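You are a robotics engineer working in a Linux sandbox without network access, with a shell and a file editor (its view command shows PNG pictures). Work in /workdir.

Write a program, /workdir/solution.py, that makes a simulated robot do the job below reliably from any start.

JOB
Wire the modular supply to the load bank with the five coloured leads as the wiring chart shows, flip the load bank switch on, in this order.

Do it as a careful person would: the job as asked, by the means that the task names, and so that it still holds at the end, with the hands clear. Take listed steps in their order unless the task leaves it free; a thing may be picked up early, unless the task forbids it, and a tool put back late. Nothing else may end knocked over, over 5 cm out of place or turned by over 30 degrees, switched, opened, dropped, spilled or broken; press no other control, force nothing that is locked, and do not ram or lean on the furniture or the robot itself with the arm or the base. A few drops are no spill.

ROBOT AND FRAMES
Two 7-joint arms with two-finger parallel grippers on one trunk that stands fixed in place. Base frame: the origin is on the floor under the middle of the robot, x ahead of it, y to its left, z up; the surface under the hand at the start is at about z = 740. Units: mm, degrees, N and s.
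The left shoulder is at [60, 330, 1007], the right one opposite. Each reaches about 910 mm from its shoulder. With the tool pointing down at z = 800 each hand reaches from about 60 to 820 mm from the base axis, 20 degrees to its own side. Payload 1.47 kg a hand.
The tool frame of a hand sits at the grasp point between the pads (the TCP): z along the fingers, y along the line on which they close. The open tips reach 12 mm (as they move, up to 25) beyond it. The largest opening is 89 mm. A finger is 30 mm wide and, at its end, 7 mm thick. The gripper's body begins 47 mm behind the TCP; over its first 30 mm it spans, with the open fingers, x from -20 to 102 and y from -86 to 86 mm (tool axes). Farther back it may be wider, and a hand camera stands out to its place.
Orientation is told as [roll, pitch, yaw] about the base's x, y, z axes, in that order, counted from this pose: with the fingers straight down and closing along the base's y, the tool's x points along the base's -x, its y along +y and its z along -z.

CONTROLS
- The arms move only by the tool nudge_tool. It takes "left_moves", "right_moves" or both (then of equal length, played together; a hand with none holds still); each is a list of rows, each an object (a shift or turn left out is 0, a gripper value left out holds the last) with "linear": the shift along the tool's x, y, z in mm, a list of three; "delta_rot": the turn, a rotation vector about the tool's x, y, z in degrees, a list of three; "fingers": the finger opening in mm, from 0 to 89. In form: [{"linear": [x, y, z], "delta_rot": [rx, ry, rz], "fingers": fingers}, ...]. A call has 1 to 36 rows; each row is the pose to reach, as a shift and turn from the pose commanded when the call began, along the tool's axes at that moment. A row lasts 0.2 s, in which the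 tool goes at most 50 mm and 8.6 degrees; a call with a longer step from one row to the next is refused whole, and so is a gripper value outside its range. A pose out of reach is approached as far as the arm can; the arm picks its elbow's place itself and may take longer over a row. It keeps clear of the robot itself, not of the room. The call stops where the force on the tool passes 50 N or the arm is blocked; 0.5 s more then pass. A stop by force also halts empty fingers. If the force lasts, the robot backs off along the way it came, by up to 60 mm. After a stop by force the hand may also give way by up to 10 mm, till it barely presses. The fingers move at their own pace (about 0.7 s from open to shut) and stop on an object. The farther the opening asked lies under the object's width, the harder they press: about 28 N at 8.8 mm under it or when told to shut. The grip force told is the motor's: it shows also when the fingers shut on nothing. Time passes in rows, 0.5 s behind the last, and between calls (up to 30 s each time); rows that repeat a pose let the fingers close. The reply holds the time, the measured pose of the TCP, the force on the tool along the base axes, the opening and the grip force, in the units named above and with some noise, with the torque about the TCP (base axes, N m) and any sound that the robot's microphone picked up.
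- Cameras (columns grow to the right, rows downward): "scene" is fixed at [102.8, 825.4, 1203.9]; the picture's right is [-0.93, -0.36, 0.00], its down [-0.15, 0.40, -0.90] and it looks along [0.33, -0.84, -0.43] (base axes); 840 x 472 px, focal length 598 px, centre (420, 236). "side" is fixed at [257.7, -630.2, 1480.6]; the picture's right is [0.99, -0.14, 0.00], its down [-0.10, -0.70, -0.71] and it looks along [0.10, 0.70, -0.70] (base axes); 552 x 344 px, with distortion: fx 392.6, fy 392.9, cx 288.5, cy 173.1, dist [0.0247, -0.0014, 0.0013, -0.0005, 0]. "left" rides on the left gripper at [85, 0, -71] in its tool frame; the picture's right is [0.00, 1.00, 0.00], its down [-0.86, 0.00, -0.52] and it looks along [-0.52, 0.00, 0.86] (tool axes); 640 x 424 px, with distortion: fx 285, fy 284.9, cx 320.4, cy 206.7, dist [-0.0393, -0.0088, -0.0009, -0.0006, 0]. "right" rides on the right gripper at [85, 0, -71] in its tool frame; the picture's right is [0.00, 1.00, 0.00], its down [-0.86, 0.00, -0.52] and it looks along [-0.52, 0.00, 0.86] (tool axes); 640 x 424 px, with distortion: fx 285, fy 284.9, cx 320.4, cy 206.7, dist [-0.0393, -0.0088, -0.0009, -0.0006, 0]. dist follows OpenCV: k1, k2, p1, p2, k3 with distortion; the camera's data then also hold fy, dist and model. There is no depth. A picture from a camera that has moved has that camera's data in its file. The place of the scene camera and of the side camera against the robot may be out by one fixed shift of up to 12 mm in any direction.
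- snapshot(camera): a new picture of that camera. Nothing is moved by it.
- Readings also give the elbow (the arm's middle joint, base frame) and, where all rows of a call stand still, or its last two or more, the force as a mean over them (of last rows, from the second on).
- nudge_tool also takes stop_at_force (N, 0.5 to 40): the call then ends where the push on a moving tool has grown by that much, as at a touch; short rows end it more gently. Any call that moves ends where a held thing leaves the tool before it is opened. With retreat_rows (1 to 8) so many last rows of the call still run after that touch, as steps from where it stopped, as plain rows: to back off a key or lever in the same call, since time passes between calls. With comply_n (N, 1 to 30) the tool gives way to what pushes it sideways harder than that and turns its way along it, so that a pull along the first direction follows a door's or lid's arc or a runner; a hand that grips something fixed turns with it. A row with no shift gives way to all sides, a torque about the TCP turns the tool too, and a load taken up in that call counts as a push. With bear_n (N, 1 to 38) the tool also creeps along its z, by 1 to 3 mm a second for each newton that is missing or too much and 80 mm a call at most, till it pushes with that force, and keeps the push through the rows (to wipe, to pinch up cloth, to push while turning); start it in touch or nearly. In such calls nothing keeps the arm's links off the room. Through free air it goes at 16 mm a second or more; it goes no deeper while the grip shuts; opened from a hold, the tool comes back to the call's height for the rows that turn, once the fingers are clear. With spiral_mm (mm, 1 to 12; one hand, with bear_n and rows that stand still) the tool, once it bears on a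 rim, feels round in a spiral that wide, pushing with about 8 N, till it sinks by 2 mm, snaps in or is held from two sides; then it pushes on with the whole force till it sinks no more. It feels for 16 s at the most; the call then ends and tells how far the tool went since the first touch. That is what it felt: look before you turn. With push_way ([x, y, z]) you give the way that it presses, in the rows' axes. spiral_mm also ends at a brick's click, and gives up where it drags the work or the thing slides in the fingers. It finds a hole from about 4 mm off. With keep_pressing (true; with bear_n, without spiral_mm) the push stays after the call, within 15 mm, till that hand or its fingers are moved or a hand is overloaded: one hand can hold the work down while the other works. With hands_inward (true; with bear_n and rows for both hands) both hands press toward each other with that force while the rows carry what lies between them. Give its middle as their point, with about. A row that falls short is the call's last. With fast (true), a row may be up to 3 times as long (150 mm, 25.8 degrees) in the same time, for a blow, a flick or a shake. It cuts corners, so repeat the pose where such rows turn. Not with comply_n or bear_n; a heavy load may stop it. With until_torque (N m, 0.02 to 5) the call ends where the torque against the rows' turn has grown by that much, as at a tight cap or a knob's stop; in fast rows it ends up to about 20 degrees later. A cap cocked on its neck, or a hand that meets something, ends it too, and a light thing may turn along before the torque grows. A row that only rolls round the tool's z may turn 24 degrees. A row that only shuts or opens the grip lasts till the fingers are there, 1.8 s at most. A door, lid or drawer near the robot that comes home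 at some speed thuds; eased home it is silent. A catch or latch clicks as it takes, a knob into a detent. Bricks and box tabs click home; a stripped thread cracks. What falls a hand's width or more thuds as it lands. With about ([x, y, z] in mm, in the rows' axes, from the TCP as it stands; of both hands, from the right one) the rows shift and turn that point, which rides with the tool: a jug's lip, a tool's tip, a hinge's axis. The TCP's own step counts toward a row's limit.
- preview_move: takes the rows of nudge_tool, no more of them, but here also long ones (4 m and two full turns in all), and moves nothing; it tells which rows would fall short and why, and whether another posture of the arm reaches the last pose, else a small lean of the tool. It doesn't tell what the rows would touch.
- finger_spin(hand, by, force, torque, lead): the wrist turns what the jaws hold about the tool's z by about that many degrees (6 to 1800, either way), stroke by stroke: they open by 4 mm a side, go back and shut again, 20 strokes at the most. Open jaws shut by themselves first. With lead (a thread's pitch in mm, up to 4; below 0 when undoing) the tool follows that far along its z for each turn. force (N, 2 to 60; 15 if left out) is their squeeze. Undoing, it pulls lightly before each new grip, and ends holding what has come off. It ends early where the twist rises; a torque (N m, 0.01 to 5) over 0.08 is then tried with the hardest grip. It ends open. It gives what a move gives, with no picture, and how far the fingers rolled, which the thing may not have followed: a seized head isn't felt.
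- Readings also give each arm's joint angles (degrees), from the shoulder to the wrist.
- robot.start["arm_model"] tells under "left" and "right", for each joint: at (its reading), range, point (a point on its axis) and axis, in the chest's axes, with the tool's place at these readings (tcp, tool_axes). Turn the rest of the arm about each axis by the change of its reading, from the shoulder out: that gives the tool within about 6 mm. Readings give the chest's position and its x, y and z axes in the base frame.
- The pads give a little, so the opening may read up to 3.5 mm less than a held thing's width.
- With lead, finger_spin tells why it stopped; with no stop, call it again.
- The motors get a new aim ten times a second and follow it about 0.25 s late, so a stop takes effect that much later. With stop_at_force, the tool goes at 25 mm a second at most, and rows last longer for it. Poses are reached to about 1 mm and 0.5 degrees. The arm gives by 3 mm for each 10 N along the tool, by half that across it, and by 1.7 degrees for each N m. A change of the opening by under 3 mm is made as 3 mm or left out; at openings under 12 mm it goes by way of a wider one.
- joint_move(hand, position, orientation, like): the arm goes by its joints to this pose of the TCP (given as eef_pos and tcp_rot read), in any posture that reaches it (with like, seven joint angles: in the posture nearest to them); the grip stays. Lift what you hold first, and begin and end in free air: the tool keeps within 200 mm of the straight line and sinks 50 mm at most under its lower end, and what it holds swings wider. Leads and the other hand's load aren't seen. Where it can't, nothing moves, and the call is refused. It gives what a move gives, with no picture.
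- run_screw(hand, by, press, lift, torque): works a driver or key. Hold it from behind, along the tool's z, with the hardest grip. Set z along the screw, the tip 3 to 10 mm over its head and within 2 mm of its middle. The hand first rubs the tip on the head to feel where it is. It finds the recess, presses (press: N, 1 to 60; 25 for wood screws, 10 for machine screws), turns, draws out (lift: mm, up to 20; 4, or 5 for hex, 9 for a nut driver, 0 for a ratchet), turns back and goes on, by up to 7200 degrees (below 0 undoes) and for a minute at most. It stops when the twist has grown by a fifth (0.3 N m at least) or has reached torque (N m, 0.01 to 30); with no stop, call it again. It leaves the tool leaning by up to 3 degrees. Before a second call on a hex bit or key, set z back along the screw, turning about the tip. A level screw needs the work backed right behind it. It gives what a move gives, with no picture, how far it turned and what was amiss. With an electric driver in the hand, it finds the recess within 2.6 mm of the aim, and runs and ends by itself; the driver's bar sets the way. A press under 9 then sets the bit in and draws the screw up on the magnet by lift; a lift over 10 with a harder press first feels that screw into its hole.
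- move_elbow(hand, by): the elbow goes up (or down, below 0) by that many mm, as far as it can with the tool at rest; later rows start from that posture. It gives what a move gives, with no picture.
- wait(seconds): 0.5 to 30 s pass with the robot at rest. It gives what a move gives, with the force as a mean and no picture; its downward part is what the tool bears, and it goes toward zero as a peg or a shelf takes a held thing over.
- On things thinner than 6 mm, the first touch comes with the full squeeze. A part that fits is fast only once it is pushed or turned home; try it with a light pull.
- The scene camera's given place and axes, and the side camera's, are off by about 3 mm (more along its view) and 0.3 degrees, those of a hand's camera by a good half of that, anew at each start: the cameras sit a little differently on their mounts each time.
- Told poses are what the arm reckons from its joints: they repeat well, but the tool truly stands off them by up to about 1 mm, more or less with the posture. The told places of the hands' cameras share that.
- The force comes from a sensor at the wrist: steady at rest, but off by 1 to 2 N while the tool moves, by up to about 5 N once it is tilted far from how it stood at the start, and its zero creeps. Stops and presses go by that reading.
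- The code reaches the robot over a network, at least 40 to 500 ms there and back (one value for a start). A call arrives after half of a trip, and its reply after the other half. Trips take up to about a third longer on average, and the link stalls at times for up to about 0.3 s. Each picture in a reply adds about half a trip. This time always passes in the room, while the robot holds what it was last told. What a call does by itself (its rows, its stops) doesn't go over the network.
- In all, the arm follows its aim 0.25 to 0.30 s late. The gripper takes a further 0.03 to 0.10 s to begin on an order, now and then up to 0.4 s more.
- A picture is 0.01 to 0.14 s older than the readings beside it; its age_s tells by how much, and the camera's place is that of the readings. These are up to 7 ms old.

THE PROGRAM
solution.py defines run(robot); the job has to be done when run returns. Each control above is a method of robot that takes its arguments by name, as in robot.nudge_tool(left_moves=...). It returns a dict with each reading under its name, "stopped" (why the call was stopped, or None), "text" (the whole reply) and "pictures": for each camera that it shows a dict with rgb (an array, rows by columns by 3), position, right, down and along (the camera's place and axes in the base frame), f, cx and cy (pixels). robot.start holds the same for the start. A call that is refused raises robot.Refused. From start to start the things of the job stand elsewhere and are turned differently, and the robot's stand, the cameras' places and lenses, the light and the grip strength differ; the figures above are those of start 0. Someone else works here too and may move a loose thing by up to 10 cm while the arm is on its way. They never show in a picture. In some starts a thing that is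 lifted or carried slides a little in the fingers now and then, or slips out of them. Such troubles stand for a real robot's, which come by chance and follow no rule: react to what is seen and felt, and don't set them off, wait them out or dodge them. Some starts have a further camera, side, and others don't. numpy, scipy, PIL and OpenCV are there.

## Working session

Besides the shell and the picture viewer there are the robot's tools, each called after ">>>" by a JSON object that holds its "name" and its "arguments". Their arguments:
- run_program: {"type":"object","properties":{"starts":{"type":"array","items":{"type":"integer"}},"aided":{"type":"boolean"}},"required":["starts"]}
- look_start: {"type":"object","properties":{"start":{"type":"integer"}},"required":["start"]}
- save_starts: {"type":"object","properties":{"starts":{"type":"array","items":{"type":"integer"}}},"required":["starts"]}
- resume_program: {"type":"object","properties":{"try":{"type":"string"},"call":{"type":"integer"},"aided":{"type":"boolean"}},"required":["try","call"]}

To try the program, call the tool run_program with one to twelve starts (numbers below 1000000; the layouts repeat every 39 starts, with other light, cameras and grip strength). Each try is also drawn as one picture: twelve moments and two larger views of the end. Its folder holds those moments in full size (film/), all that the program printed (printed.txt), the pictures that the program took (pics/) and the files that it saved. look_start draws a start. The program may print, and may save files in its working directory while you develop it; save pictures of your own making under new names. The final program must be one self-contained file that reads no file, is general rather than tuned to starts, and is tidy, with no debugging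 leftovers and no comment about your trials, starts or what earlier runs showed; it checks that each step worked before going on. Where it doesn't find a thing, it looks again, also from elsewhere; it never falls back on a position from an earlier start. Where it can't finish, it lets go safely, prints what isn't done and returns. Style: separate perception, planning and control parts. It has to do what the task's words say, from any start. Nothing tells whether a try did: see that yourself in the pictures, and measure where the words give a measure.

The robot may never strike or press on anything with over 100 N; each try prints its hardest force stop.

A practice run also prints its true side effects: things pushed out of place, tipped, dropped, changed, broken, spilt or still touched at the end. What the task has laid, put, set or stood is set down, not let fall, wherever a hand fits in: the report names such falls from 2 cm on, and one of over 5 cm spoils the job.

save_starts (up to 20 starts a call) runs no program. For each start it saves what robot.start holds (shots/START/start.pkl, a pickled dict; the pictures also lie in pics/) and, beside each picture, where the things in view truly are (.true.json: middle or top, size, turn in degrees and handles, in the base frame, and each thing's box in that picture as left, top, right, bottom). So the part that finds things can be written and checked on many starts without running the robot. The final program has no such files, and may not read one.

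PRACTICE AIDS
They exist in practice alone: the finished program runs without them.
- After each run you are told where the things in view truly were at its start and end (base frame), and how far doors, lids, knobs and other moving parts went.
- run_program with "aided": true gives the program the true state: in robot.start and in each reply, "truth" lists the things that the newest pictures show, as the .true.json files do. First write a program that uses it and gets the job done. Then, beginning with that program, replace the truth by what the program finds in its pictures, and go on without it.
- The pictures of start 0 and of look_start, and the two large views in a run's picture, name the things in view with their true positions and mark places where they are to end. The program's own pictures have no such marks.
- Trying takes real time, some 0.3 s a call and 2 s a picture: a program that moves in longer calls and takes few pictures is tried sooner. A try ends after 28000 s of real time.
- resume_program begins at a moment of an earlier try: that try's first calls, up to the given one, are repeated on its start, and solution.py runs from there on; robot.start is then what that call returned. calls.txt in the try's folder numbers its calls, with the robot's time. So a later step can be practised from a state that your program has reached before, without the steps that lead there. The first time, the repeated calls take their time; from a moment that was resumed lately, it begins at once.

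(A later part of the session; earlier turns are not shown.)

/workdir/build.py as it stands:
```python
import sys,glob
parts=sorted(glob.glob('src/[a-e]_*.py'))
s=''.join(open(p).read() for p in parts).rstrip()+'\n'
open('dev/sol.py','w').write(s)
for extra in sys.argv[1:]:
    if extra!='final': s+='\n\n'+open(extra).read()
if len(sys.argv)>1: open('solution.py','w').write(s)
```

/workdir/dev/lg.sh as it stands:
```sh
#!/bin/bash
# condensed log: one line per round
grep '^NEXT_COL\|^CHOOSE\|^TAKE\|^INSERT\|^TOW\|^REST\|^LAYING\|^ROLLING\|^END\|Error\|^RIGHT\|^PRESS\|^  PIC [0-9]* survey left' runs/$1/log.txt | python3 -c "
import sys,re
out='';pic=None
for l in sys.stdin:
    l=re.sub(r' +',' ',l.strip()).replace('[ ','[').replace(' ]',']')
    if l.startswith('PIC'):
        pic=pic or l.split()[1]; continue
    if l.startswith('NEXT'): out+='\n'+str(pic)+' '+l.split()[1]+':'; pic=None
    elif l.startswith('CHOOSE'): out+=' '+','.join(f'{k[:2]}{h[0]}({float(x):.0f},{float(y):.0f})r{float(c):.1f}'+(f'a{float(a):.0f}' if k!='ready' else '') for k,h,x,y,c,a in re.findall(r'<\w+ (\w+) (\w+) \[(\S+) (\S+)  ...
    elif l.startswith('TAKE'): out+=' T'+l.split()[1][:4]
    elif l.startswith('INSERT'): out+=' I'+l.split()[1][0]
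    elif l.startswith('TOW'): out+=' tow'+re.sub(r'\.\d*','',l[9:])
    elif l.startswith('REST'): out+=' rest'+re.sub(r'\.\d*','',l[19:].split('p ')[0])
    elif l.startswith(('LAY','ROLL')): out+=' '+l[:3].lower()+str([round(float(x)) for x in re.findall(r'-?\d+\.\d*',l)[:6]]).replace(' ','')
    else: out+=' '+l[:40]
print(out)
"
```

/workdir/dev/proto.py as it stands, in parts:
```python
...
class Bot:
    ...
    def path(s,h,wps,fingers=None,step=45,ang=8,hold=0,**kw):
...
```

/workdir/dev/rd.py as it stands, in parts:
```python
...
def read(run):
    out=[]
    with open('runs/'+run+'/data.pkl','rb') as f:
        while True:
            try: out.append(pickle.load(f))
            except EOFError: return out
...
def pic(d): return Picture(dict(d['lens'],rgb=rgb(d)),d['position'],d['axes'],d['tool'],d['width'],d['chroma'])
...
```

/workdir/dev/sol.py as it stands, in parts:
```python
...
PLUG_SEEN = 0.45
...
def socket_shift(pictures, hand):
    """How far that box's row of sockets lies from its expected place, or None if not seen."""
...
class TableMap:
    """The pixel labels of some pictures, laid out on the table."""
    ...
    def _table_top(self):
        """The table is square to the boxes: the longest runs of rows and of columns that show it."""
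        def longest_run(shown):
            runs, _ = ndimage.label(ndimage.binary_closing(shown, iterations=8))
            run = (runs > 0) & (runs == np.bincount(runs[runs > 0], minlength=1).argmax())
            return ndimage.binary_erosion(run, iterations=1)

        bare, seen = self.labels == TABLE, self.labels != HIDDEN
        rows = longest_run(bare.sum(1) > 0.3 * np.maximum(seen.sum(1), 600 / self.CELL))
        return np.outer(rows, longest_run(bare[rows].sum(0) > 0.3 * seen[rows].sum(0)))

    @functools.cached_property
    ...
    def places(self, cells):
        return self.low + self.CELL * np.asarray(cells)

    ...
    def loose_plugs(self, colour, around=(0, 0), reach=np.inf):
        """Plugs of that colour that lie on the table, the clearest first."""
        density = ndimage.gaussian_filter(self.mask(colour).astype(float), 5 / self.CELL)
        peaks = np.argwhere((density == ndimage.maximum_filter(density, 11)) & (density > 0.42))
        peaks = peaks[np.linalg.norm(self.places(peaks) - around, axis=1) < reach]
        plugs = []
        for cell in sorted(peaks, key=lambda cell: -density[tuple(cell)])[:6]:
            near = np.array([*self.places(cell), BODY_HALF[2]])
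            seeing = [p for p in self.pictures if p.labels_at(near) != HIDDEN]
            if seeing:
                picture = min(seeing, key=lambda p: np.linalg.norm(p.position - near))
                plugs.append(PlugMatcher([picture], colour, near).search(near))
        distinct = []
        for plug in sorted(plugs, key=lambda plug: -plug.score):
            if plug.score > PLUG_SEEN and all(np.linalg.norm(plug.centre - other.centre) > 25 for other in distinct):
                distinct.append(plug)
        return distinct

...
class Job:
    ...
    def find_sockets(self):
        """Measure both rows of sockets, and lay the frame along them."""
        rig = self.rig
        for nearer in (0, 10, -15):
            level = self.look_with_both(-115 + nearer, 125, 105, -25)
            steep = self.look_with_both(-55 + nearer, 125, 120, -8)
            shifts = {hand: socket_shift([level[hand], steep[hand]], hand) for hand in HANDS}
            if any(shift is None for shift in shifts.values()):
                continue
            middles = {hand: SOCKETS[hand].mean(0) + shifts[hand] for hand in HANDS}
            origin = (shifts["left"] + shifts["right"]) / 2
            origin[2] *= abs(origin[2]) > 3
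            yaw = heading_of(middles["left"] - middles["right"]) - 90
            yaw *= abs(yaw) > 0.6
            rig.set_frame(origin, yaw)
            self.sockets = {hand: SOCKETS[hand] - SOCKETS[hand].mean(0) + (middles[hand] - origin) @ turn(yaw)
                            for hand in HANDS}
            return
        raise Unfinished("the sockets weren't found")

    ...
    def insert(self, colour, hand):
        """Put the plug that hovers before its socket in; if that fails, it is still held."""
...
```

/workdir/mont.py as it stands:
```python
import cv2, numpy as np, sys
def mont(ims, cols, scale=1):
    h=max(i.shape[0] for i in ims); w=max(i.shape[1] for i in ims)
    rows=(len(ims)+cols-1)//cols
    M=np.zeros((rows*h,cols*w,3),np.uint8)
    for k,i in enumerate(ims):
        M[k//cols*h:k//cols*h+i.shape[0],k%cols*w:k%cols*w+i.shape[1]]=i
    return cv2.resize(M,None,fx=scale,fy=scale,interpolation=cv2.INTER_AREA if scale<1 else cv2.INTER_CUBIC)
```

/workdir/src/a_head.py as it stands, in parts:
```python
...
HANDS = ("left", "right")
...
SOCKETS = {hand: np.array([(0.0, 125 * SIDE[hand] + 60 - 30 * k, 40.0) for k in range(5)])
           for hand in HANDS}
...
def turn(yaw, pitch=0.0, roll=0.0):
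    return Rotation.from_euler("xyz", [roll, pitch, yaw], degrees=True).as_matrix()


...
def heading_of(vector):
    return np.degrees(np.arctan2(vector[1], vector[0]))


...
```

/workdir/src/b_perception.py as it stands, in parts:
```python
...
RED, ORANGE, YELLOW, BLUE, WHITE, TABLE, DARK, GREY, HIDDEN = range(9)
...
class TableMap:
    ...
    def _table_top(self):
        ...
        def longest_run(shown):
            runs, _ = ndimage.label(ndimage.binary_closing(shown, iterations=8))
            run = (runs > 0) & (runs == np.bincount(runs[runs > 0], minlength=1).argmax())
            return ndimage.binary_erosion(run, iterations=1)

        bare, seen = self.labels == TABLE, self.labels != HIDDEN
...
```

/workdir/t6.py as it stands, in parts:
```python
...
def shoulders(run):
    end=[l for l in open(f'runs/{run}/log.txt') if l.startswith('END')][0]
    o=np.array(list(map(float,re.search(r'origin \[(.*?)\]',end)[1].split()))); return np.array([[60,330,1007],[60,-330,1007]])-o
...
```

```bash
cd /workdir && cat dev/rd.py; cat t6.py; grep -H "SOCKET_SHIFT\|FIND_BOXES\|CAMERA_OFFSET" runs/020_*/log.txt | sed 's/runs\///; s/\/log.txt//' | awk -F: '{a[$1]=a[$1] " | " $2} END{for(k in a) print k, a[k]}' | sort | sed 's/SOCKET_SHIFT/S/g; s/CAMERA_OFFSET/C/g; s/FIND_BOXES/B/g'; ls runs | tail -40 | tr '\n' ' '
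```

```text
import sys; sys.path.insert(0,'dev')
from off import *
def read(run):
    out=[]
    with open('runs/'+run+'/data.pkl','rb') as f:
        while True:
            try: out.append(pickle.load(f))
            except EOFError: return out
def rgb(d): return cv2.imdecode(d['png'],1)
def pic(d): return Picture(dict(d['lens'],rgb=rgb(d)),d['position'],d['axes'],d['tool'],d['width'],d['chroma'])
def show(d,g=.75): return np.ascontiguousarray((255*(rgb(d)[::-1,::-1,::-1]/255.)**g).astype(np.uint8))
if __name__=='__main__':
    run,sel,cols,scale=sys.argv[1],sys.argv[2].split(','),int(sys.argv[3]),float(sys.argv[4]); D=read(run); ims=[]
    if sel[0]=='maps':
        I=[i for i,d in enumerate(D) if d['tag']=='survey']
        for k in list(range(0,len(I),4))[int(sel[1]) if len(sel)>1 else 0:int(sel[2]) if len(sel)>2 else None]:
            P=[pic(D[i]) for i in I[k:k+4]]
            X=grid(np.arange(45,-330,-1.5),np.arange(480,-480,-1.5),[4]).reshape(250,640,3); im=np.zeros((250,640,3),np.uint8); best=np.full((250,640),1e9)
            for p in P:
                d=np.linalg.norm(X-p.position,axis=-1); ok=(p.labels_at(X)!=HIDDEN)&(d<best); uv=p.project(X).astype(np.float32)
                w=cv2.remap(p.lens['rgb'],uv[...,0],uv[...,1],cv2.INTER_LINEAR)[:,:,::-1]*(150/np.median(p.grey[:200])); im[ok]=w.clip(0,255)[ok]; best[ok]=d[ok]
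            cv2.putText(im,str(I[k]),(5,25),0,.8,(0,255,0),2); ims.append(im)
    for i,d in enumerate(D if sel[0]!='maps' else []):
        if str(i) in sel or d['tag'] in sel or d['tag']+':'+d['cam'] in sel or any('-' in s and int(s.split('-')[0])<=i<=int(s.split('-')[1]) for s in sel):
            im=show(d); cv2.putText(im,f"{i} {d['tag']} {d['cam']}",(5,415),0,.8,(0,255,0),2); ims.append(im)
    cv2.imwrite(sys.argv[5] if len(sys.argv)>5 else 'v/a.png',mont(ims,cols,scale))
import sys; sys.path.insert(0,'dev')
from rd import *
import re
W={'red':(0,2),'yellow':(1,0),'blue':(2,4),'white':(3,1),'orange':(4,3)}
def shoulders(run):
    end=[l for l in open(f'runs/{run}/log.txt') if l.startswith('END')][0]
    o=np.array(list(map(float,re.search(r'origin \[(.*?)\]',end)[1].split()))); return np.array([[60,330,1007],[60,-330,1007]])-o
if __name__=='__main__':
  run=sys.argv[1]; D=read(run); I=[i for i,d in enumerate(D) if d['tag']=='survey'][::4]
  for i in (map(int,sys.argv[2].split(',')) if len(sys.argv)>2 else I[:1]):
    t0=time.time(); m=TableMap([pic(d) for d in D[i:i+4]]); leads={};ends={}; pl=Planner(m,shoulders(run),History())
    T=[t for d in D[i:i+4] for t in d['truth']]
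    for c in COLOURS:
        S={h:SOCKETS[h][W[c][k]] for k,h in enumerate(HANDS)}
        seated=[h for h in HANDS if any(c in t['name'] and np.linalg.norm(t['centre']-S[h])<16 for t in T)]
        if len(seated)==2: continue
        A=[S[h] for h in seated]; l=m.lead(c,A)
        if l: leads[c]=l; ends[c]=loose_ends(c,l,[h for h in HANDS if h not in seated],A[0] if A else None)
    loops={c:finished_loop([SOCKETS[h][W[c][k]] for k,h in enumerate(HANDS)]) for c in ends}
    print(run,i,'->',pl.next_colour(ends,loops,m.lies_on(leads)),f'{time.time()-t0:.1f}s',m.lies_on(leads))
    for c in ends:
        out=[]
        for e in ends[c]:
            g=pl.best_grasp(e); t1=time.time()
            r=pl.resting_places(e,e.plug)[0][1] if g is not None and g.kind==BODY else None
            out.append(f"{e.place[:2].round()}{'' if e.plug else '?'}{'!' if pl.overhangs(e) else ''} "+('NONE' if g is None else f"{g.kind} r{g.risk:.1f} a{g.along:.0f} l{g.tool[3]:.0f}"+(f" tow{pl.tow_shift(g)}" if g.kind==CORD else '')+(f" rest{r.centre[:2].round()} h{r.heading:.0f} {time.time()-t1:.1f}s" if r else '')))
        print('    ',c,' | '.join(out))
020_start1012  | B [488.  92.   0.]  | C [-1.3  1.2  0.4]  | C [-2.3  1.4 -0.2]  | S [-0.8 -2.1 -0.6]  | S [ 0.6 -2.3 -0.4] 
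020_start1013  | B [488.  41.   0.]  | C [ 0.8  0.8 -3.7]  | C [-2.   0.   1.2]  | S [-0.4 -0.4 -1. ]  | S [ 1.2 -1.1  0.2] 
020_start1014  | B [488.  44.   0.]  | C [ 2.1 -0.1 -3.1]  | C [-3.6  0.4  1.9]  | S [ 0.1 -4.5 -0.1]  | S [-0.3 -4.7 -0.9] 
020_start1015  | B [542. -10.   0.]  | C [-0.7 -0.2  0.5]  | C [ 3.1  0.7 -2.5]  | S [-4.2 -0.8 -0.4]  | S [-4.2  0.7 -0.8] 
020_start1016  | B [539. -10.   0.]  | C [ 1.8  0.4 -0.4]  | C [ 1.3 -0.6 -1.4]  | S [-2.3  0.6 -1.1]  | S [-0.9 -1.   0. ] 
020_start1017  | B [596.  92.  -5.]  | C [-0.8  2.2 -0.4]  | C [-0.1  1.5 -0.1]  | S [-13.8  -3.1  -1.3]  | S [ 1.9 -1.8 -0.1] 
020_start1018  | B [488.  92.   0.]  | C [-2.2  1.5 -0.9]  | C [ 0.3 -3.3 -0.9]  | S [-0.4 -2.6 -0.3]  | S [ 0.7 -2.6 -0.6] 
020_start1019  | B [593.  44.   0.]  | C [ 0.9 -0.  -2.1]  | C [-1.6  0.9 -1.4]  | S [-5.5 -3.  -1.4]  | S [-3.8 -3.6 -0.7] 
020_start1020  | B [590.  41.   0.]  | C [-0.  -0.6 -2.4]  | C [0.3 0.  0.6]  | S [-2.2  0.4 -1.1]  | S [-0.4 -1.9 -0.7] 
020_start1021  | B [488. -10.   0.]  | C [ 0.8 -1.3 -3.5]  | C [-1.7  1.8  3.6]  | S [-0.3 -0.2 -0.8]  | S [ 0.2 -0.6 -0.2] 
020_start1022  | B [539. -10.   0.]  | C [-1.7 -0.1  4. ]  | C [ 1.6 -0.2 -1.7]  | S [-1.8  0.3 -1.2]  | S [-1.3  1.  -1.7] 
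020_start1046  | B [488.  38.  -1.]  | C [-1.1  2.4  0.8]  | C [0.  0.  0.9]  | S [-2.7  2.1 -1.2]  | S [2.8 2.4 0.3] 
015_start26 015_start28 016_start21 017_start21 018_start21 018_start27 018_start29 018_start30 018_start31 018_start32 018_start33 018_start34 018_start35 018_start36 018_start37 018_start38 019_start1000 019_start1001 019_start1002 019_start1003 019_start1004 019_start1005 019_start1006 019_start1007 019_start1008 019_start1009 019_start1010 019_start1011 020_start1012 020_start1013 020_start1014 020_start1015 020_start1016 020_start1017 020_start1018 020_start1019 020_start1020 020_start1021 020_start1022 020_start1046 
```

```bash
cd /workdir && grep -H "^END" runs/019_*/log.txt runs/020_*/log.txt | sed 's/runs\///; s/\/log.txt//' ; grep -H "SOCKET_SHIFT\|FIND_BOXES" runs/019_*/log.txt runs/018_*/log.txt | sed 's/runs\///; s/\/log.txt//' | awk -F: '{a[$1]=a[$1] " | " $2} END{for(k in a) print k, a[k]}' | sort | sed 's/SOCKET_SHIFT/S/g; s/CAMERA_OFFSET/C/g; s/FIND_BOXES/B/g'
cat > t8.py <<'E'
import sys; sys.path.insert(0,'dev')
from rd import *
D=read(sys.argv[1]); P=[pic(d) for d in D[4:8]]; print([(d['tag'],d['cam']) for d in D[4:8]])
for it in range(4):
    shifts={h:socket_shift([p for p,d in zip(P,D[4:8]) if d['cam']==h],h) for h in HANDS}
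    middles={h:SOCKETS[h].mean(0)+shifts[h] for h in HANDS}
    origin=(shifts['left']+shifts['right'])/2; origin[2]=0; yaw=heading_of(middles['left']-middles['right'])-90
    print(shifts,yaw)
    for p in P: p.position=(p.position-origin)@turn(yaw); p.axes=p.axes@turn(yaw)
E
python3 t8.py 020_start1017
```

```text
019_start1000:END 494.6 real 677.2356028556824 cpu 14.498152165 origin [587.2  89.2 740. ] 0.0
019_start1001:END 535.8 real 793.1066875457764 cpu 19.789179349 origin [587.8  90.1 740. ] 0.2251216194587755
019_start1002:END 476.4 real 622.3267147541046 cpu 15.26125193 origin [587.7  39.  740. ] 0.22902777839834698
019_start1003:END 520.1 real 785.9561896324158 cpu 20.634841025 origin [488.2  40.1 740. ] 0.0
019_start1004:END 430.8 real 587.6438500881195 cpu 15.151754785 origin [587.7  40.9 740. ] 0.0
019_start1005:END 519.7 real 709.498378276825 cpu 19.61757978 origin [538.1  -9.9 740. ] 0.0
019_start1006:END 409.4 real 596.243469953537 cpu 14.026788327 origin [487.6  39.8 740. ] 0.0
019_start1007:END 1046.3 real 1656.0272681713104 cpu 42.111816574 origin [488.3  39.4 740. ] 0.0
019_start1008:END 498.2 real 679.5103735923767 cpu 17.66032822 origin [487.5  39.3 740. ] 0.0
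019_start1009:END 512.6 real 890.0364999771118 cpu 19.841401135 origin [487.8  39.7 740. ] 0.0
019_start1010:END 379.6 real 505.6031084060669 cpu 11.951340426 origin [488.1  39.7 740. ] 0.0
019_start1011:END 466.4 real 590.2395565509796 cpu 12.927234978 origin [488.5 -10.9 740. ] 0.35298856858280203
020_start1012:END 427.3 real 621.5204102993011 cpu 16.850384745 origin [487.9  89.8 740. ] 0.0
020_start1013:END 422.3 real 651.3906512260437 cpu 17.003709755 origin [488.4  40.3 740. ] 0.0
020_start1014:END 521.0 real 698.0000350475311 cpu 16.629023694 origin [487.9  39.4 740. ] 0.0
020_start1015:END 393.1 real 590.6964361667633 cpu 14.555485179 origin [537.8 -10.  740. ] 0.0
020_start1016:END 571.5 real 724.0040321350098 cpu 17.235659916 origin [537.4 -10.2 740. ] 0.0
020_start1017:END 822.3 real 989.3436884880066 cpu 19.773202277 origin [589.9  90.1 740. ] -1.3755868826069246
020_start1018:END 537.9 real 693.0869898796082 cpu 15.429993552 origin [488.1  89.4 740. ] 0.0
020_start1019:END 440.6 real 613.091614484787 cpu 18.965949087 origin [588.3  40.7 740. ] 0.0
020_start1020:END 435.7 real 586.446373462677 cpu 14.680636775 origin [588.7  40.3 740. ] 0.0
020_start1021:END 410.8 real 634.2456889152527 cpu 16.715820648 origin [488.  -10.4 740. ] 0.0
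020_start1022:END 481.1 real 665.6313087940216 cpu 20.808763549 origin [537.5  -9.3 740. ] 0.0
020_start1046:END 472.1 real 746.7718250751495 cpu 18.555795752 origin [488.1  40.3 740. ] 0.25887181771700796
018_start21  | B [491.  41.   0.]  | S [-4.6 -1.2  1.3]  | S [-3.5 -1.5 -0.4] 
018_start27  | B [590.  44.   0.]  | S [-2.7 -3.3 -0. ]  | S [-0.7 -4.3 -1.1] 
018_start29  | B [590.  38.   0.]  | S [-2.8  1.8 -1.2]  | S [-1.4  1.9 -0.9] 
018_start30  | B [539.  -7.   0.]  | S [-2.3 -2.5  0.2]  | S [-0.4 -2.1 -1.2] 
018_start31  | B [488.  35.   0.]  | S [-0.8  5.1 -0.5]  | S [-0.2  4.7 -0.2] 
018_start32  | B [488.  41.   0.]  | S [-1.4 -0.7 -0.6]  | S [-1.1 -0.2 -0. ] 
018_start33  | B [491.  38.   0.]  | S [-3.1  0.9  0.2]  | S [-2.5  1.6 -0.6] 
018_start34  | B [488.  38.   0.]  | S [-0.3  2.1 -1.8]  | S [ 0.8  2.1 -2.4] 
018_start35  | B [488.  41.   0.]  | S [-0.4 -0.5 -0.6]  | S [-0.1 -1.5 -0.6] 
018_start36  | B [488. -10.   0.]  | S [-0.9 -0.2 -0.4]  | S [-0.1  0.7 -0.8] 
018_start37  | B [491.  86.   0.]  | S [-3.8  3.6 -0.4]  | S [-2.7  3.6 -1.7] 
018_start38  | B [488.  41.   0.]  | S [-1.  -0.3 -1.8]  | S [-0.4 -1.1 -0.7] 
019_start1000  | B [590.  86.   0.]  | S [-2.9  3.8 -0.3]  | S [-2.6  2.6 -0.9] 
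019_start1001  | B [587.  89.   1.]  | S [ 2.5  1.4 -0.8]  | S [-0.8  0.8 -0.6] 
019_start1002  | B [590.  38.   1.]  | S [-0.6  1.2 -0.6]  | S [-3.9  0.8 -0.8] 
019_start1003  | B [491.  41.   0.]  | S [-3.1 -1.  -0.7]  | S [-2.5 -0.8 -1.1] 
019_start1004  | B [587.  38.   0.]  | S [ 0.6  2.5 -0.6]  | S [ 0.8  3.3 -1.4] 
019_start1005  | B [539. -10.   0.]  | S [-1.5 -0.1 -1.4]  | S [-0.4  0.4 -1.4] 
019_start1006  | B [488.  35.   0.]  | S [-0.5  4.8 -0.7]  | S [-0.2  4.7 -1.3] 
019_start1007  | B [491.  38.   0.]  | S [-3.3  1.5 -0.4]  | S [-2.1  1.3 -1. ] 
019_start1008  | B [491.  41.   0.]  | S [-4.3 -2.1  0.3]  | S [-2.7 -1.3 -0.7] 
019_start1009  | B [488.  38.   0.]  | S [-0.8  1.8 -0.7]  | S [0.5 1.6 0.5] 
019_start1010  | B [488.  41.   0.]  | S [-0.2 -1.1 -0.5]  | S [ 0.5 -1.5 -1.7] 
019_start1011  | B [491. -10.  -1.]  | S [-5.4 -0.5 -0. ]  | S [ 0.5 -1.3 -1. ] 
[('find_sockets', 'left'), ('find_sockets', 'right'), ('find_sockets', 'left'), ('find_sockets', 'right')]
{'left': array([-13.8,  -3.1,  -1.3]), 'right': array([ 1.9, -1.8, -0.1])} 3.6244131173930754
{'left': array([-5.7,  0.4,  0.3]), 'right': array([ 0.4, -0. , -0.6])} 1.4080941084082497
{'left': array([-0. , -0. ,  0.2]), 'right': array([-0.1, -0.5, -0.4])} -0.005889390269786077
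{'left': array([0. , 0.3, 0.2]), 'right': array([-0. , -0.3, -0.4])} -0.003159013328996707
```

```bash
cd /workdir && python3 t6.py 020_start1017 11,25; cat dev/mp.py; dev/lg.sh 020_start1017 | cut -c1-220 | head -30; python3 dev/rd.py 020_start1017 11-14 2 1
```

```text
020_start1017 11 -> white 1.4s {('yellow', 'blue')}
     red [-52. 142.] body r0.0 a7 l-18 rest[-67. 112.] h26 0.7s | [ -94. -323.] ready r0.0 a7 l0
     orange [-183.  329.] ready r0.0 a7 l0 | [-244. -133.] ready r0.0 a7 l0
     yellow [-118.  240.] ready r0.6 a7 l0 | [-111. -225.] ready r0.0 a7 l0
     blue [-89. 339.] ready r0.0 a7 l0 | [-153. -121.] ready r0.0 a7 l0
     white [-208.  233.] ready r0.6 a7 l0 | [-320. -541.]! ready r2.5 a7 l0
020_start1017 25 -> white 1.4s {('yellow', 'blue')}
     red [-51. 142.] body r0.0 a7 l-18 rest[-156.  112.] h85 0.7s | [ -95. -323.] ready r0.0 a7 l0
     orange [-183.  329.] ready r0.0 a7 l0 | [-244. -133.] ready r0.0 a7 l0
     yellow [-118.  240.] ready r0.6 a7 l0 | [-111. -225.] ready r0.0 a7 l0
     blue [-89. 339.] ready r0.0 a7 l0 | [-153. -121.] ready r0.0 a7 l0
     white [-320. -517.]! ready r2.5 a7 l0 | [-316. -542.]! ready r2.5 a7 l0
import sys; sys.path.insert(0,'dev')
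from rd import *
ims=[]
for a in sys.argv[1:]:
    run,i=a.split(':'); D=read(run); i=int(i); m=TableMap([pic(d) for d in D[i:i+4]])
    ims.append(drawmap(m,{c:m.lead(c,[]) for c in COLOURS},1.05))
cv2.imwrite('v/a.png',mont(ims,2,1))

11 white: rel(-206,227)r0.9 T17.2 IT
25 white: 
30 white: rer(-172,-259)r0.0 T17.2 IT
43 red: bol(-60,136)r0.0a7,rer(-94,-314)r0.0 T18.7 lay[-163,106,31,-18,0,86]
50 red: rel(-159,108)r0.0,rer(-93,-321)r0.0 T16.7 T17.2 IT IT
66 yellow: rel(-118,233)r0.6,rer(-110,-217)r0.0 T16.7 T16.7 IT IT
82 blue: rel(-90,332)r0.0,rer(-154,-112)r0.0 T17.2 T17.2 IT IT
98 orange: rel(-184,321)r0.0,rer(-243,-125)r0.0 T17.2 T16.7 IT IT END 822.3 real 989.3436884880066 cpu 19.
```

View /workdir/v/a.png

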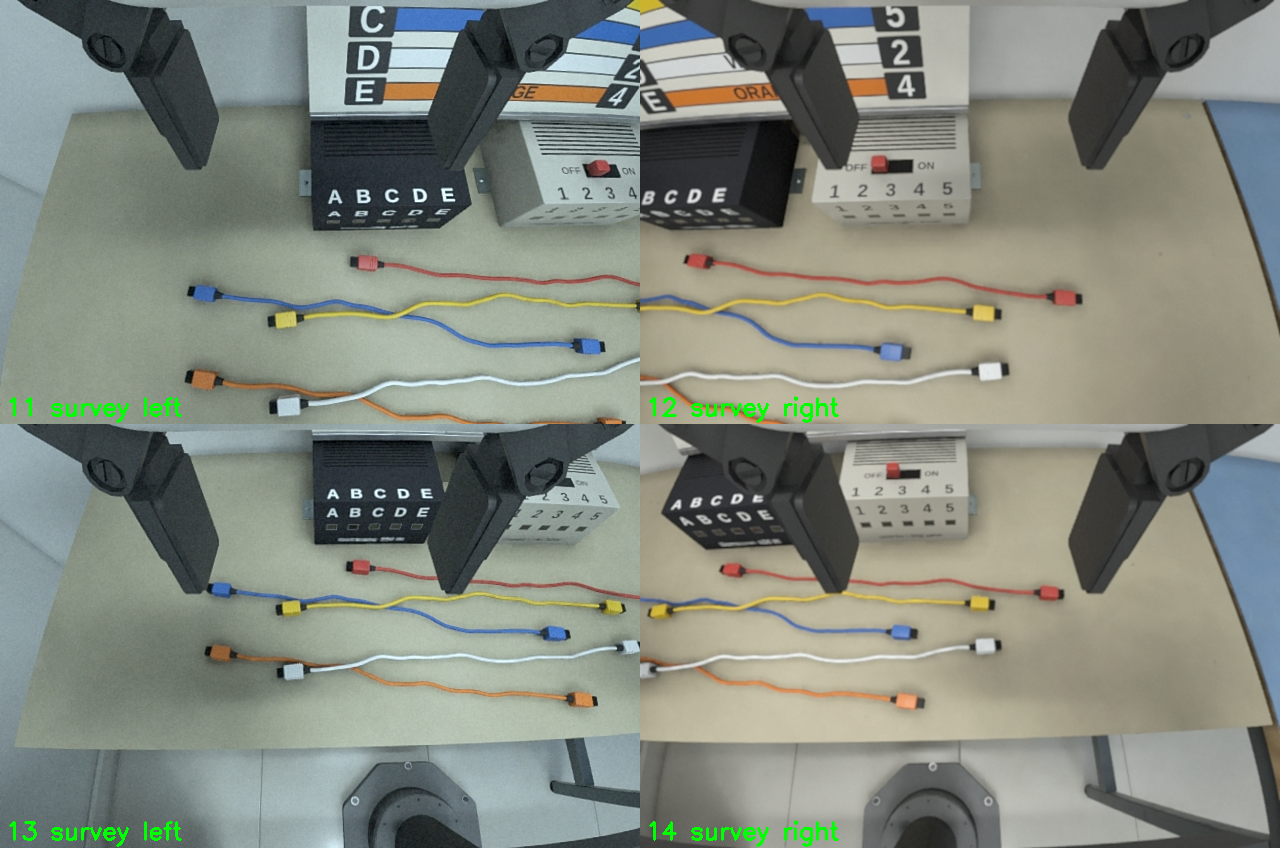

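```bash
cd /workdir && python3 dev/mp.py 020_start1017:11 020_start1017:25; grep -n "def drawmap" -A22 dev/off.py; python3 - <<'E'
import sys; sys.path.insert(0,'dev')
from rd import *
import glob
for run in sorted(glob.glob('runs/019_*')+glob.glob('runs/020_*')):
    run=run[5:]; D=read(run); I=[i for i,d in enumerate(D) if d['tag']=='survey'][::4]
    out=[]
    for i in I[:2]:
        m=TableMap([pic(d) for d in D[i:i+4]]); c=np.argwhere(m.top); out.append((m.places(c.min(0)),m.places(c.max(0))))
    print(run,out)
E
```

```text
23:def drawmap(m,leads={},k=1.5):
24-    im=cv2.resize(np.where(m.top[...,None],PAL[m.labels],PAL[m.labels]//2),None,fx=k,fy=k,interpolation=cv2.INTER_NEAREST)
25-    px=lambda q:tuple(np.rint(((np.array(q[:2])-m.low)/m.CELL+.5)*k).astype(int)[::-1].tolist())
26-    for c,l in leads.items():
27-        if l is None: continue
28-        cv2.polylines(im,[np.array([px(q) for q in l.cord])],False,(0,200,0),1)
29-        for p in l.plugs:
30-            if p: cv2.arrowedLine(im,px(p.at(-21)),px(p.at(35)),(255,0,255),1,tipLength=.3)
31-    return im[::-1,::-1].copy()
019_start1000 [(array([-288., -592.]), array([ 80., 592.])), (array([-288., -592.]), array([ 80., 592.]))]
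019_start1001 [(array([-288., -594.]), array([ 80., 590.])), (array([-288., -594.]), array([ 80., 590.]))]
019_start1002 [(array([-288., -594.]), array([ 80., 592.])), (array([-288., -594.]), array([ 80., 592.]))]
019_start1003 [(array([-286., -590.]), array([ 80., 588.])), (array([-286., -590.]), array([ 80., 588.]))]
019_start1004 [(array([-286., -590.]), array([ 80., 592.])), (array([-286., -590.]), array([ 80., 592.]))]
019_start1005 [(array([-286., -592.]), array([ 80., 590.])), (array([-286., -592.]), array([ 80., 590.]))]
019_start1006 [(array([-286., -592.]), array([ 80., 588.])), (array([-286., -594.]), array([ 80., 588.]))]
019_start1007 [(array([-286., -594.]), array([ 80., 588.])), (array([-286., -594.]), array([ 80., 588.]))]
019_start1008 [(array([-284., -592.]), array([ 80., 590.])), (array([-284., -592.]), array([ 80., 590.]))]
019_start1009 [(array([-286., -594.]), array([ 80., 592.])), (array([-286., -594.]), array([ 80., 592.]))]
019_start1010 [(array([-286., -592.]), array([ 80., 594.])), (array([-286., -592.]), array([ 80., 594.]))]
019_start1011 [(array([-288., -594.]), array([ 80., 592.])), (array([-288., -594.]), array([ 80., 594.]))]
020_start1012 [(array([-286., -594.]), array([ 80., 592.])), (array([-286., -594.]), array([ 80., 592.]))]
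020_start1013 [(array([-286., -596.]), array([ 80., 592.])), (array([-286., -596.]), array([ 80., 592.]))]
020_start1014 [(array([-286., -594.]), array([ 80., 592.])), (array([-286., -594.]), array([ 80., 592.]))]
020_start1015 [(array([-286., -592.]), array([ 80., 590.])), (array([-286., -592.]), array([ 80., 590.]))]
020_start1016 [(array([-286., -592.]), array([ 80., 594.])), (array([-286., -592.]), array([ 80., 594.]))]
020_start1017 [(array([-296., -598.]), array([ 80., 590.])), (array([-296., -598.]), array([ 80., 590.]))]
020_start1018 [(array([-286., -594.]), array([ 80., 590.])), (array([-286., -594.]), array([ 80., 590.]))]
020_start1019 [(array([-288., -594.]), array([ 80., 590.])), (array([-288., -594.]), array([ 80., 590.]))]
020_start1020 [(array([-290., -594.]), array([ 80., 592.])), (array([-290., -596.]), array([ 80., 592.]))]
020_start1021 [(array([-288., -594.]), array([ 80., 592.])), (array([-286., -594.]), array([ 80., 592.]))]
020_start1022 [(array([-286., -592.]), array([ 80., 590.])), (array([-286., -592.]), array([ 80., 590.]))]
020_start1046 [(array([-286., -598.]), array([ 80., 592.])), (array([-286., -598.]), array([ 80., 592.]))]
```

View /workdir/v/a.png

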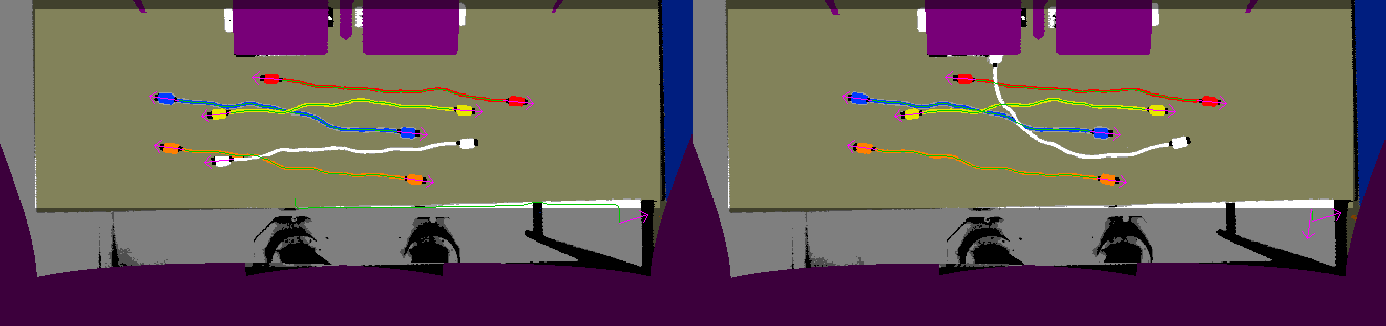

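```bash
cd /workdir && cp -r src /tmp/src_v3 && python3 - <<'E'
import sys; sys.path.insert(0,'dev'); from ed import *
sub(B,'''        return np.outer(rows, longest_run(bare[rows].sum(0) > 0.3 * seen[rows].sum(0)))
''','''        top = np.outer(rows, longest_run(bare[rows].sum(0) > 0.3 * seen[rows].sum(0)))
        # Where an edge runs a little askew, the floor beyond it is cut off as well.
        cells = cv2.findNonZero(ndimage.binary_opening(bare & top, iterations=2).astype(np.uint8))
        if cells is None:
            return top
        return top & (cv2.fillConvexPoly(np.zeros(top.shape, np.uint8), cv2.convexHull(cells), 1) > 0)
''')
sub(B,'''            if plug.score > PLUG_SEEN and all(np.linalg.norm(plug.centre - other.centre) > 25 for other in distinct):
                distinct.append(plug)
''','''            new = all(np.linalg.norm(plug.centre - other.centre) > 25 for other in distinct)
            if new and plug.score > PLUG_SEEN and self.read(self.top, plug.centre):
                distinct.append(plug)
''')
sub(E,'''        """Measure both rows of sockets, and lay the frame along them."""
        rig = self.rig
        for nearer in (0, 10, -15):
''','''        """Measure both rows of sockets and lay the frame along them, till it hardly needs turning."""
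        rig = self.rig
        for nearer in (0, 5, -10, 10, -15):
''')
sub(E,'''            self.sockets = {hand: SOCKETS[hand] - SOCKETS[hand].mean(0) + (middles[hand] - origin) @ turn(yaw)
                            for hand in HANDS}
            return
''','''            if abs(yaw) < 1.5:
                self.sockets = {hand: SOCKETS[hand] - SOCKETS[hand].mean(0) + (middles[hand] - origin) @ turn(yaw)
                                for hand in HANDS}
                return
''')
E
python3 build.py && python3 t6.py 020_start1017 11,25 && python3 - <<'E'
import sys; sys.path.insert(0,'dev')
from rd import *
import glob
for run in sorted(glob.glob('runs/019_*')+glob.glob('runs/020_*')):
    run=run[5:]; D=read(run); I=[i for i,d in enumerate(D) if d['tag']=='survey'][::4]
    out=[]
    for i in I:
        m=TableMap([pic(d) for d in D[i:i+4]]); c=np.argwhere(m.top); lo,hi=c.min(0),c.max(0)
        core=m.top[lo[0]:hi[0]+1,lo[1]:hi[1]+1]
        out.append(round(100*core.mean(),1))
    print(run,out)
E
```

```text
020_start1017 11 -> red 1.4s {('yellow', 'blue')}
     red [-52. 142.] body r0.0 a7 l-18 rest[-67. 112.] h26 0.7s | [ -94. -323.] ready r0.0 a7 l0
     orange [-183.  329.] ready r0.0 a7 l0 | [-244. -133.] ready r0.0 a7 l0
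     yellow [-118.  240.] ready r0.6 a7 l0 | [-111. -225.] ready r0.0 a7 l0
     blue [-89. 339.] ready r0.0 a7 l0 | [-153. -121.] ready r0.0 a7 l0
     white [-208.  233.] ready r0.6 a7 l0 | [-173. -231.] ready r0.0 a7 l0
020_start1017 25 -> white 1.3s {('yellow', 'blue')}
     red [-51. 142.] body r0.0 a7 l-18 rest[-156.  112.] h85 0.7s | [ -95. -323.] ready r0.0 a7 l0
     orange [-183.  329.] ready r0.0 a7 l0 | [-244. -133.] ready r0.0 a7 l0
     yellow [-118.  240.] ready r0.6 a7 l0 | [-111. -225.] ready r0.0 a7 l0
     blue [-89. 339.] ready r0.0 a7 l0 | [-153. -121.] ready r0.0 a7 l0
     white [-296.   58.]?! NONE | [-172. -268.] ready r0.0 a7 l0
019_start1000 [np.float64(100.0), np.float64(100.0), np.float64(100.0), np.float64(100.0), np.float64(100.0), np.float64(100.0), np.float64(100.0)]
019_start1001 [np.float64(100.0), np.float64(100.0), np.float64(100.0), np.float64(100.0), np.float64(100.0), np.float64(100.0), np.float64(100.0), np.float64(100.0), np.float64(100.0), np.float64(100.0), np.float64(100.0)]
019_start1002 [np.float64(100.0), np.float64(100.0), np.float64(100.0), np.float64(100.0), np.float64(100.0), np.float64(100.0), np.float64(100.0)]
019_start1003 [np.float64(100.0), np.float64(100.0), np.float64(100.0), np.float64(100.0), np.float64(100.0), np.float64(100.0), np.float64(100.0), np.float64(100.0), np.float64(100.0), np.float64(100.0), np.float64(100.0)]
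019_start1004 [np.float64(100.0), np.float64(100.0), np.float64(100.0), np.float64(100.0), np.float64(100.0), np.float64(100.0), np.float64(100.0)]
019_start1005 [np.float64(100.0), np.float64(100.0), np.float64(100.0), np.float64(100.0), np.float64(100.0), np.float64(100.0), np.float64(100.0), np.float64(100.0), np.float64(100.0)]
019_start1006 [np.float64(100.0), np.float64(100.0), np.float64(100.0), np.float64(100.0), np.float64(100.0), np.float64(100.0), np.float64(100.0)]
019_start1007 [np.float64(100.0), np.float64(100.0), np.float64(100.0), np.float64(100.0), np.float64(100.0), np.float64(100.0), np.float64(100.0), np.float64(100.0), np.float64(100.0), np.float64(100.0), np.float64(100.0), np.float64(100.0), np.float64(100.0), np.float64(100.0), np.float64(100.0), np.float64(100.0), np.float64(100.0), np.float64(100.0), np.float64(100.0), np.float64(100.0), np.float64(100.0), np.float64(100.0), np.float64(100.0), np.float64(100.0), np.float64(100.0), np.float64(100.0), np.float64(100.0), np.float64(100.0), np.float64(100.0), np.float64(100.0), np.float64(100.0), np.float64(100.0), np.float64(100.0), np.float64(100.0), np.float64(100.0)]
019_start1008 [np.float64(100.0), np.float64(100.0), np.float64(100.0), np.float64(100.0), np.float64(100.0), np.float64(100.0), np.float64(100.0), np.float64(100.0), np.float64(100.0)]
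019_start1009 [np.float64(99.9), np.float64(99.9), np.float64(100.0), np.float64(100.0), np.float64(99.9), np.float64(100.0), np.float64(99.9), np.float64(100.0), np.float64(100.0), np.float64(100.0), np.float64(100.0), np.float64(99.9)]
019_start1010 [np.float64(99.9), np.float64(100.0), np.float64(99.9), np.float64(100.0), np.float64(100.0), np.float64(99.9)]
019_start1011 [np.float64(99.9), np.float64(99.9), np.float64(99.9), np.float64(99.9), np.float64(99.9), np.float64(99.9)]
020_start1012 [np.float64(100.0), np.float64(100.0), np.float64(99.9), np.float64(100.0), np.float64(100.0), np.float64(99.9), np.float64(99.9)]
020_start1013 [np.float64(100.0), np.float64(100.0), np.float64(100.0), np.float64(100.0), np.float64(99.9), np.float64(99.9), np.float64(100.0)]
020_start1014 [np.float64(99.9), np.float64(99.9), np.float64(100.0), np.float64(100.0), np.float64(99.9), np.float64(99.9), np.float64(100.0), np.float64(100.0)]
020_start1015 [np.float64(100.0), np.float64(100.0), np.float64(100.0), np.float64(100.0), np.float64(100.0), np.float64(100.0)]
020_start1016 [np.float64(100.0), np.float64(100.0), np.float64(100.0), np.float64(100.0), np.float64(100.0), np.float64(100.0), np.float64(100.0)]
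020_start1017 [np.float64(99.9), np.float64(99.9), np.float64(99.1), np.float64(99.9), np.float64(99.9), np.float64(100.0), np.float64(100.0), np.float64(99.9)]
020_start1018 [np.float64(100.0), np.float64(100.0), np.float64(100.0), np.float64(100.0), np.float64(100.0), np.float64(100.0)]
020_start1019 [np.float64(100.0), np.float64(100.0), np.float64(100.0), np.float64(100.0), np.float64(100.0), np.float64(100.0), np.float64(100.0), np.float64(100.0)]
020_start1020 [np.float64(100.0), np.float64(100.0), np.float64(100.0), np.float64(100.0), np.float64(100.0), np.float64(100.0)]
020_start1021 [np.float64(99.9), np.float64(99.9), np.float64(99.9), np.float64(99.9), np.float64(99.9), np.float64(99.9), np.float64(99.9)]
020_start1022 [np.float64(100.0), np.float64(100.0), np.float64(100.0), np.float64(100.0), np.float64(100.0), np.float64(100.0), np.float64(100.0), np.float64(100.0), np.float64(100.0)]
020_start1046 [np.float64(99.9), np.float64(99.9), np.float64(100.0), np.float64(99.9), np.float64(99.9), np.float64(99.9), np.float64(99.9), np.float64(99.9)]
```

```bash
cd /workdir && grep -n "convexHull(cells)" -B4 src/b_perception.py && python3 - <<'E'
import sys; sys.path.insert(0,'dev'); from ed import *
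between_old='''        cells = cv2.findNonZero(ndimage.binary_opening(bare & top, iterations=2).astype(np.uint8))
        if cells is None:
            return top
        return top & (cv2.fillConvexPoly(np.zeros(top.shape, np.uint8), cv2.convexHull(cells), 1) > 0)
'''
sub(B,between_old,'''        cells = cv2.findNonZero(ndimage.binary_opening(bare & top, iterations=2).astype(np.uint8))
        if cells is None:
            return top
        hull = cv2.fillConvexPoly(np.zeros(top.shape, np.uint8), cv2.convexHull(cells), 1)
        return ndimage.binary_erosion(hull)
''')
sub(B,'''            run = (runs > 0) & (runs == np.bincount(runs[runs > 0], minlength=1).argmax())
            return ndimage.binary_erosion(run, iterations=1)
''','''            return (runs > 0) & (runs == np.bincount(runs[runs > 0], minlength=1).argmax())
''')
E
python3 build.py && python3 t6.py 020_start1017 11,25 && python3 - <<'E'
import sys; sys.path.insert(0,'dev')
from rd import *
import glob
for run in sorted(glob.glob('runs/019_*')+glob.glob('runs/020_*')):
    run=run[5:]; D=read(run); I=[i for i,d in enumerate(D) if d['tag']=='survey'][::4]
    out=[]
    for i in I[:6]:
        m=TableMap([pic(d) for d in D[i:i+4]]); c=np.argwhere(m.top); lo,hi=c.min(0),c.max(0)
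        edge=m.top&~ndimage.binary_erosion(m.top,iterations=4)
        out.append(int(((m.labels==WHITE)&edge).sum()))
    print(run,m.places(lo),m.places(hi),out)
E
```

```text
324-        # Where an edge runs a little askew, the floor beyond it is cut off as well.
325-        cells = cv2.findNonZero(ndimage.binary_opening(bare & top, iterations=2).astype(np.uint8))
326-        if cells is None:
327-            return top
328:        return top & (cv2.fillConvexPoly(np.zeros(top.shape, np.uint8), cv2.convexHull(cells), 1) > 0)
020_start1017 11 -> red 1.6s {('yellow', 'blue')}
     red [-52. 142.] body r0.0 a7 l-18 rest[-67. 112.] h26 0.8s | [ -94. -323.] ready r0.0 a7 l0
     orange [-183.  329.] ready r0.0 a7 l0 | [-244. -133.] ready r0.0 a7 l0
     yellow [-118.  240.] ready r0.6 a7 l0 | [-111. -225.] ready r0.0 a7 l0
     blue [-89. 339.] ready r0.0 a7 l0 | [-153. -121.] ready r0.0 a7 l0
     white [-208.  233.] ready r0.6 a7 l0 | [-173. -231.] ready r0.0 a7 l0
020_start1017 25 -> white 1.5s {('yellow', 'blue')}
     red [-51. 142.] body r0.0 a7 l-18 rest[-156.  112.] h85 0.8s | [ -95. -323.] ready r0.0 a7 l0
     orange [-183.  329.] ready r0.0 a7 l0 | [-244. -133.] ready r0.0 a7 l0
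     yellow [-118.  240.] ready r0.6 a7 l0 | [-111. -225.] ready r0.0 a7 l0
     blue [-89. 339.] ready r0.0 a7 l0 | [-153. -121.] ready r0.0 a7 l0
     white [-296.   58.]?! NONE | [-172. -268.] ready r0.0 a7 l0
019_start1000 [-288. -592.] [ 80. 592.] [70, 69, 73, 69, 68, 69]
019_start1001 [-288. -594.] [ 80. 590.] [70, 71, 72, 69, 67, 69]
019_start1002 [-288. -594.] [ 80. 592.] [61, 57, 63, 66, 58, 66]
019_start1003 [-286. -590.] [ 80. 588.] [57, 50, 55, 51, 51, 55]
019_start1004 [-286. -590.] [ 80. 592.] [68, 59, 67, 68, 66, 66]
019_start1005 [-286. -592.] [ 80. 590.] [61, 67, 70, 70, 65, 65]
019_start1006 [-286. -592.] [ 80. 588.] [47, 40, 49, 47, 44, 42]
019_start1007 [-286. -594.] [ 80. 588.] [47, 52, 42, 45, 48, 52]
019_start1008 [-286. -592.] [ 80. 590.] [49, 40, 48, 44, 41, 43]
019_start1009 [-286. -594.] [ 80. 592.] [72, 71, 72, 72, 72, 70]
019_start1010 [-286. -592.] [ 80. 594.] [49, 49, 48, 48, 44, 47]
019_start1011 [-288. -594.] [ 80. 594.] [48, 50, 47, 52, 50, 44]
020_start1012 [-286. -594.] [ 80. 592.] [71, 69, 71, 71, 74, 65]
020_start1013 [-286. -596.] [ 80. 592.] [63, 63, 66, 67, 65, 71]
020_start1014 [-286. -594.] [ 80. 592.] [52, 49, 59, 52, 58, 57]
020_start1015 [-286. -592.] [ 80. 590.] [65, 61, 58, 58, 64, 60]
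020_start1016 [-286. -592.] [ 80. 594.] [64, 68, 72, 70, 67, 75]
020_start1017 [-296. -598.] [ 80. 590.] [949, 953, 759, 938, 954, 907]
020_start1018 [-286. -594.] [ 80. 592.] [61, 54, 56, 55, 67, 62]
020_start1019 [-288. -594.] [ 80. 590.] [71, 66, 70, 72, 71, 71]
020_start1020 [-290. -594.] [ 80. 592.] [77, 79, 78, 74, 68, 77]
020_start1021 [-286. -594.] [ 80. 592.] [73, 64, 65, 64, 65, 66]
020_start1022 [-286. -592.] [ 80. 590.] [62, 62, 62, 64, 67, 65]
020_start1046 [-286. -598.] [ 80. 592.] [73, 70, 75, 67, 73, 68]
```

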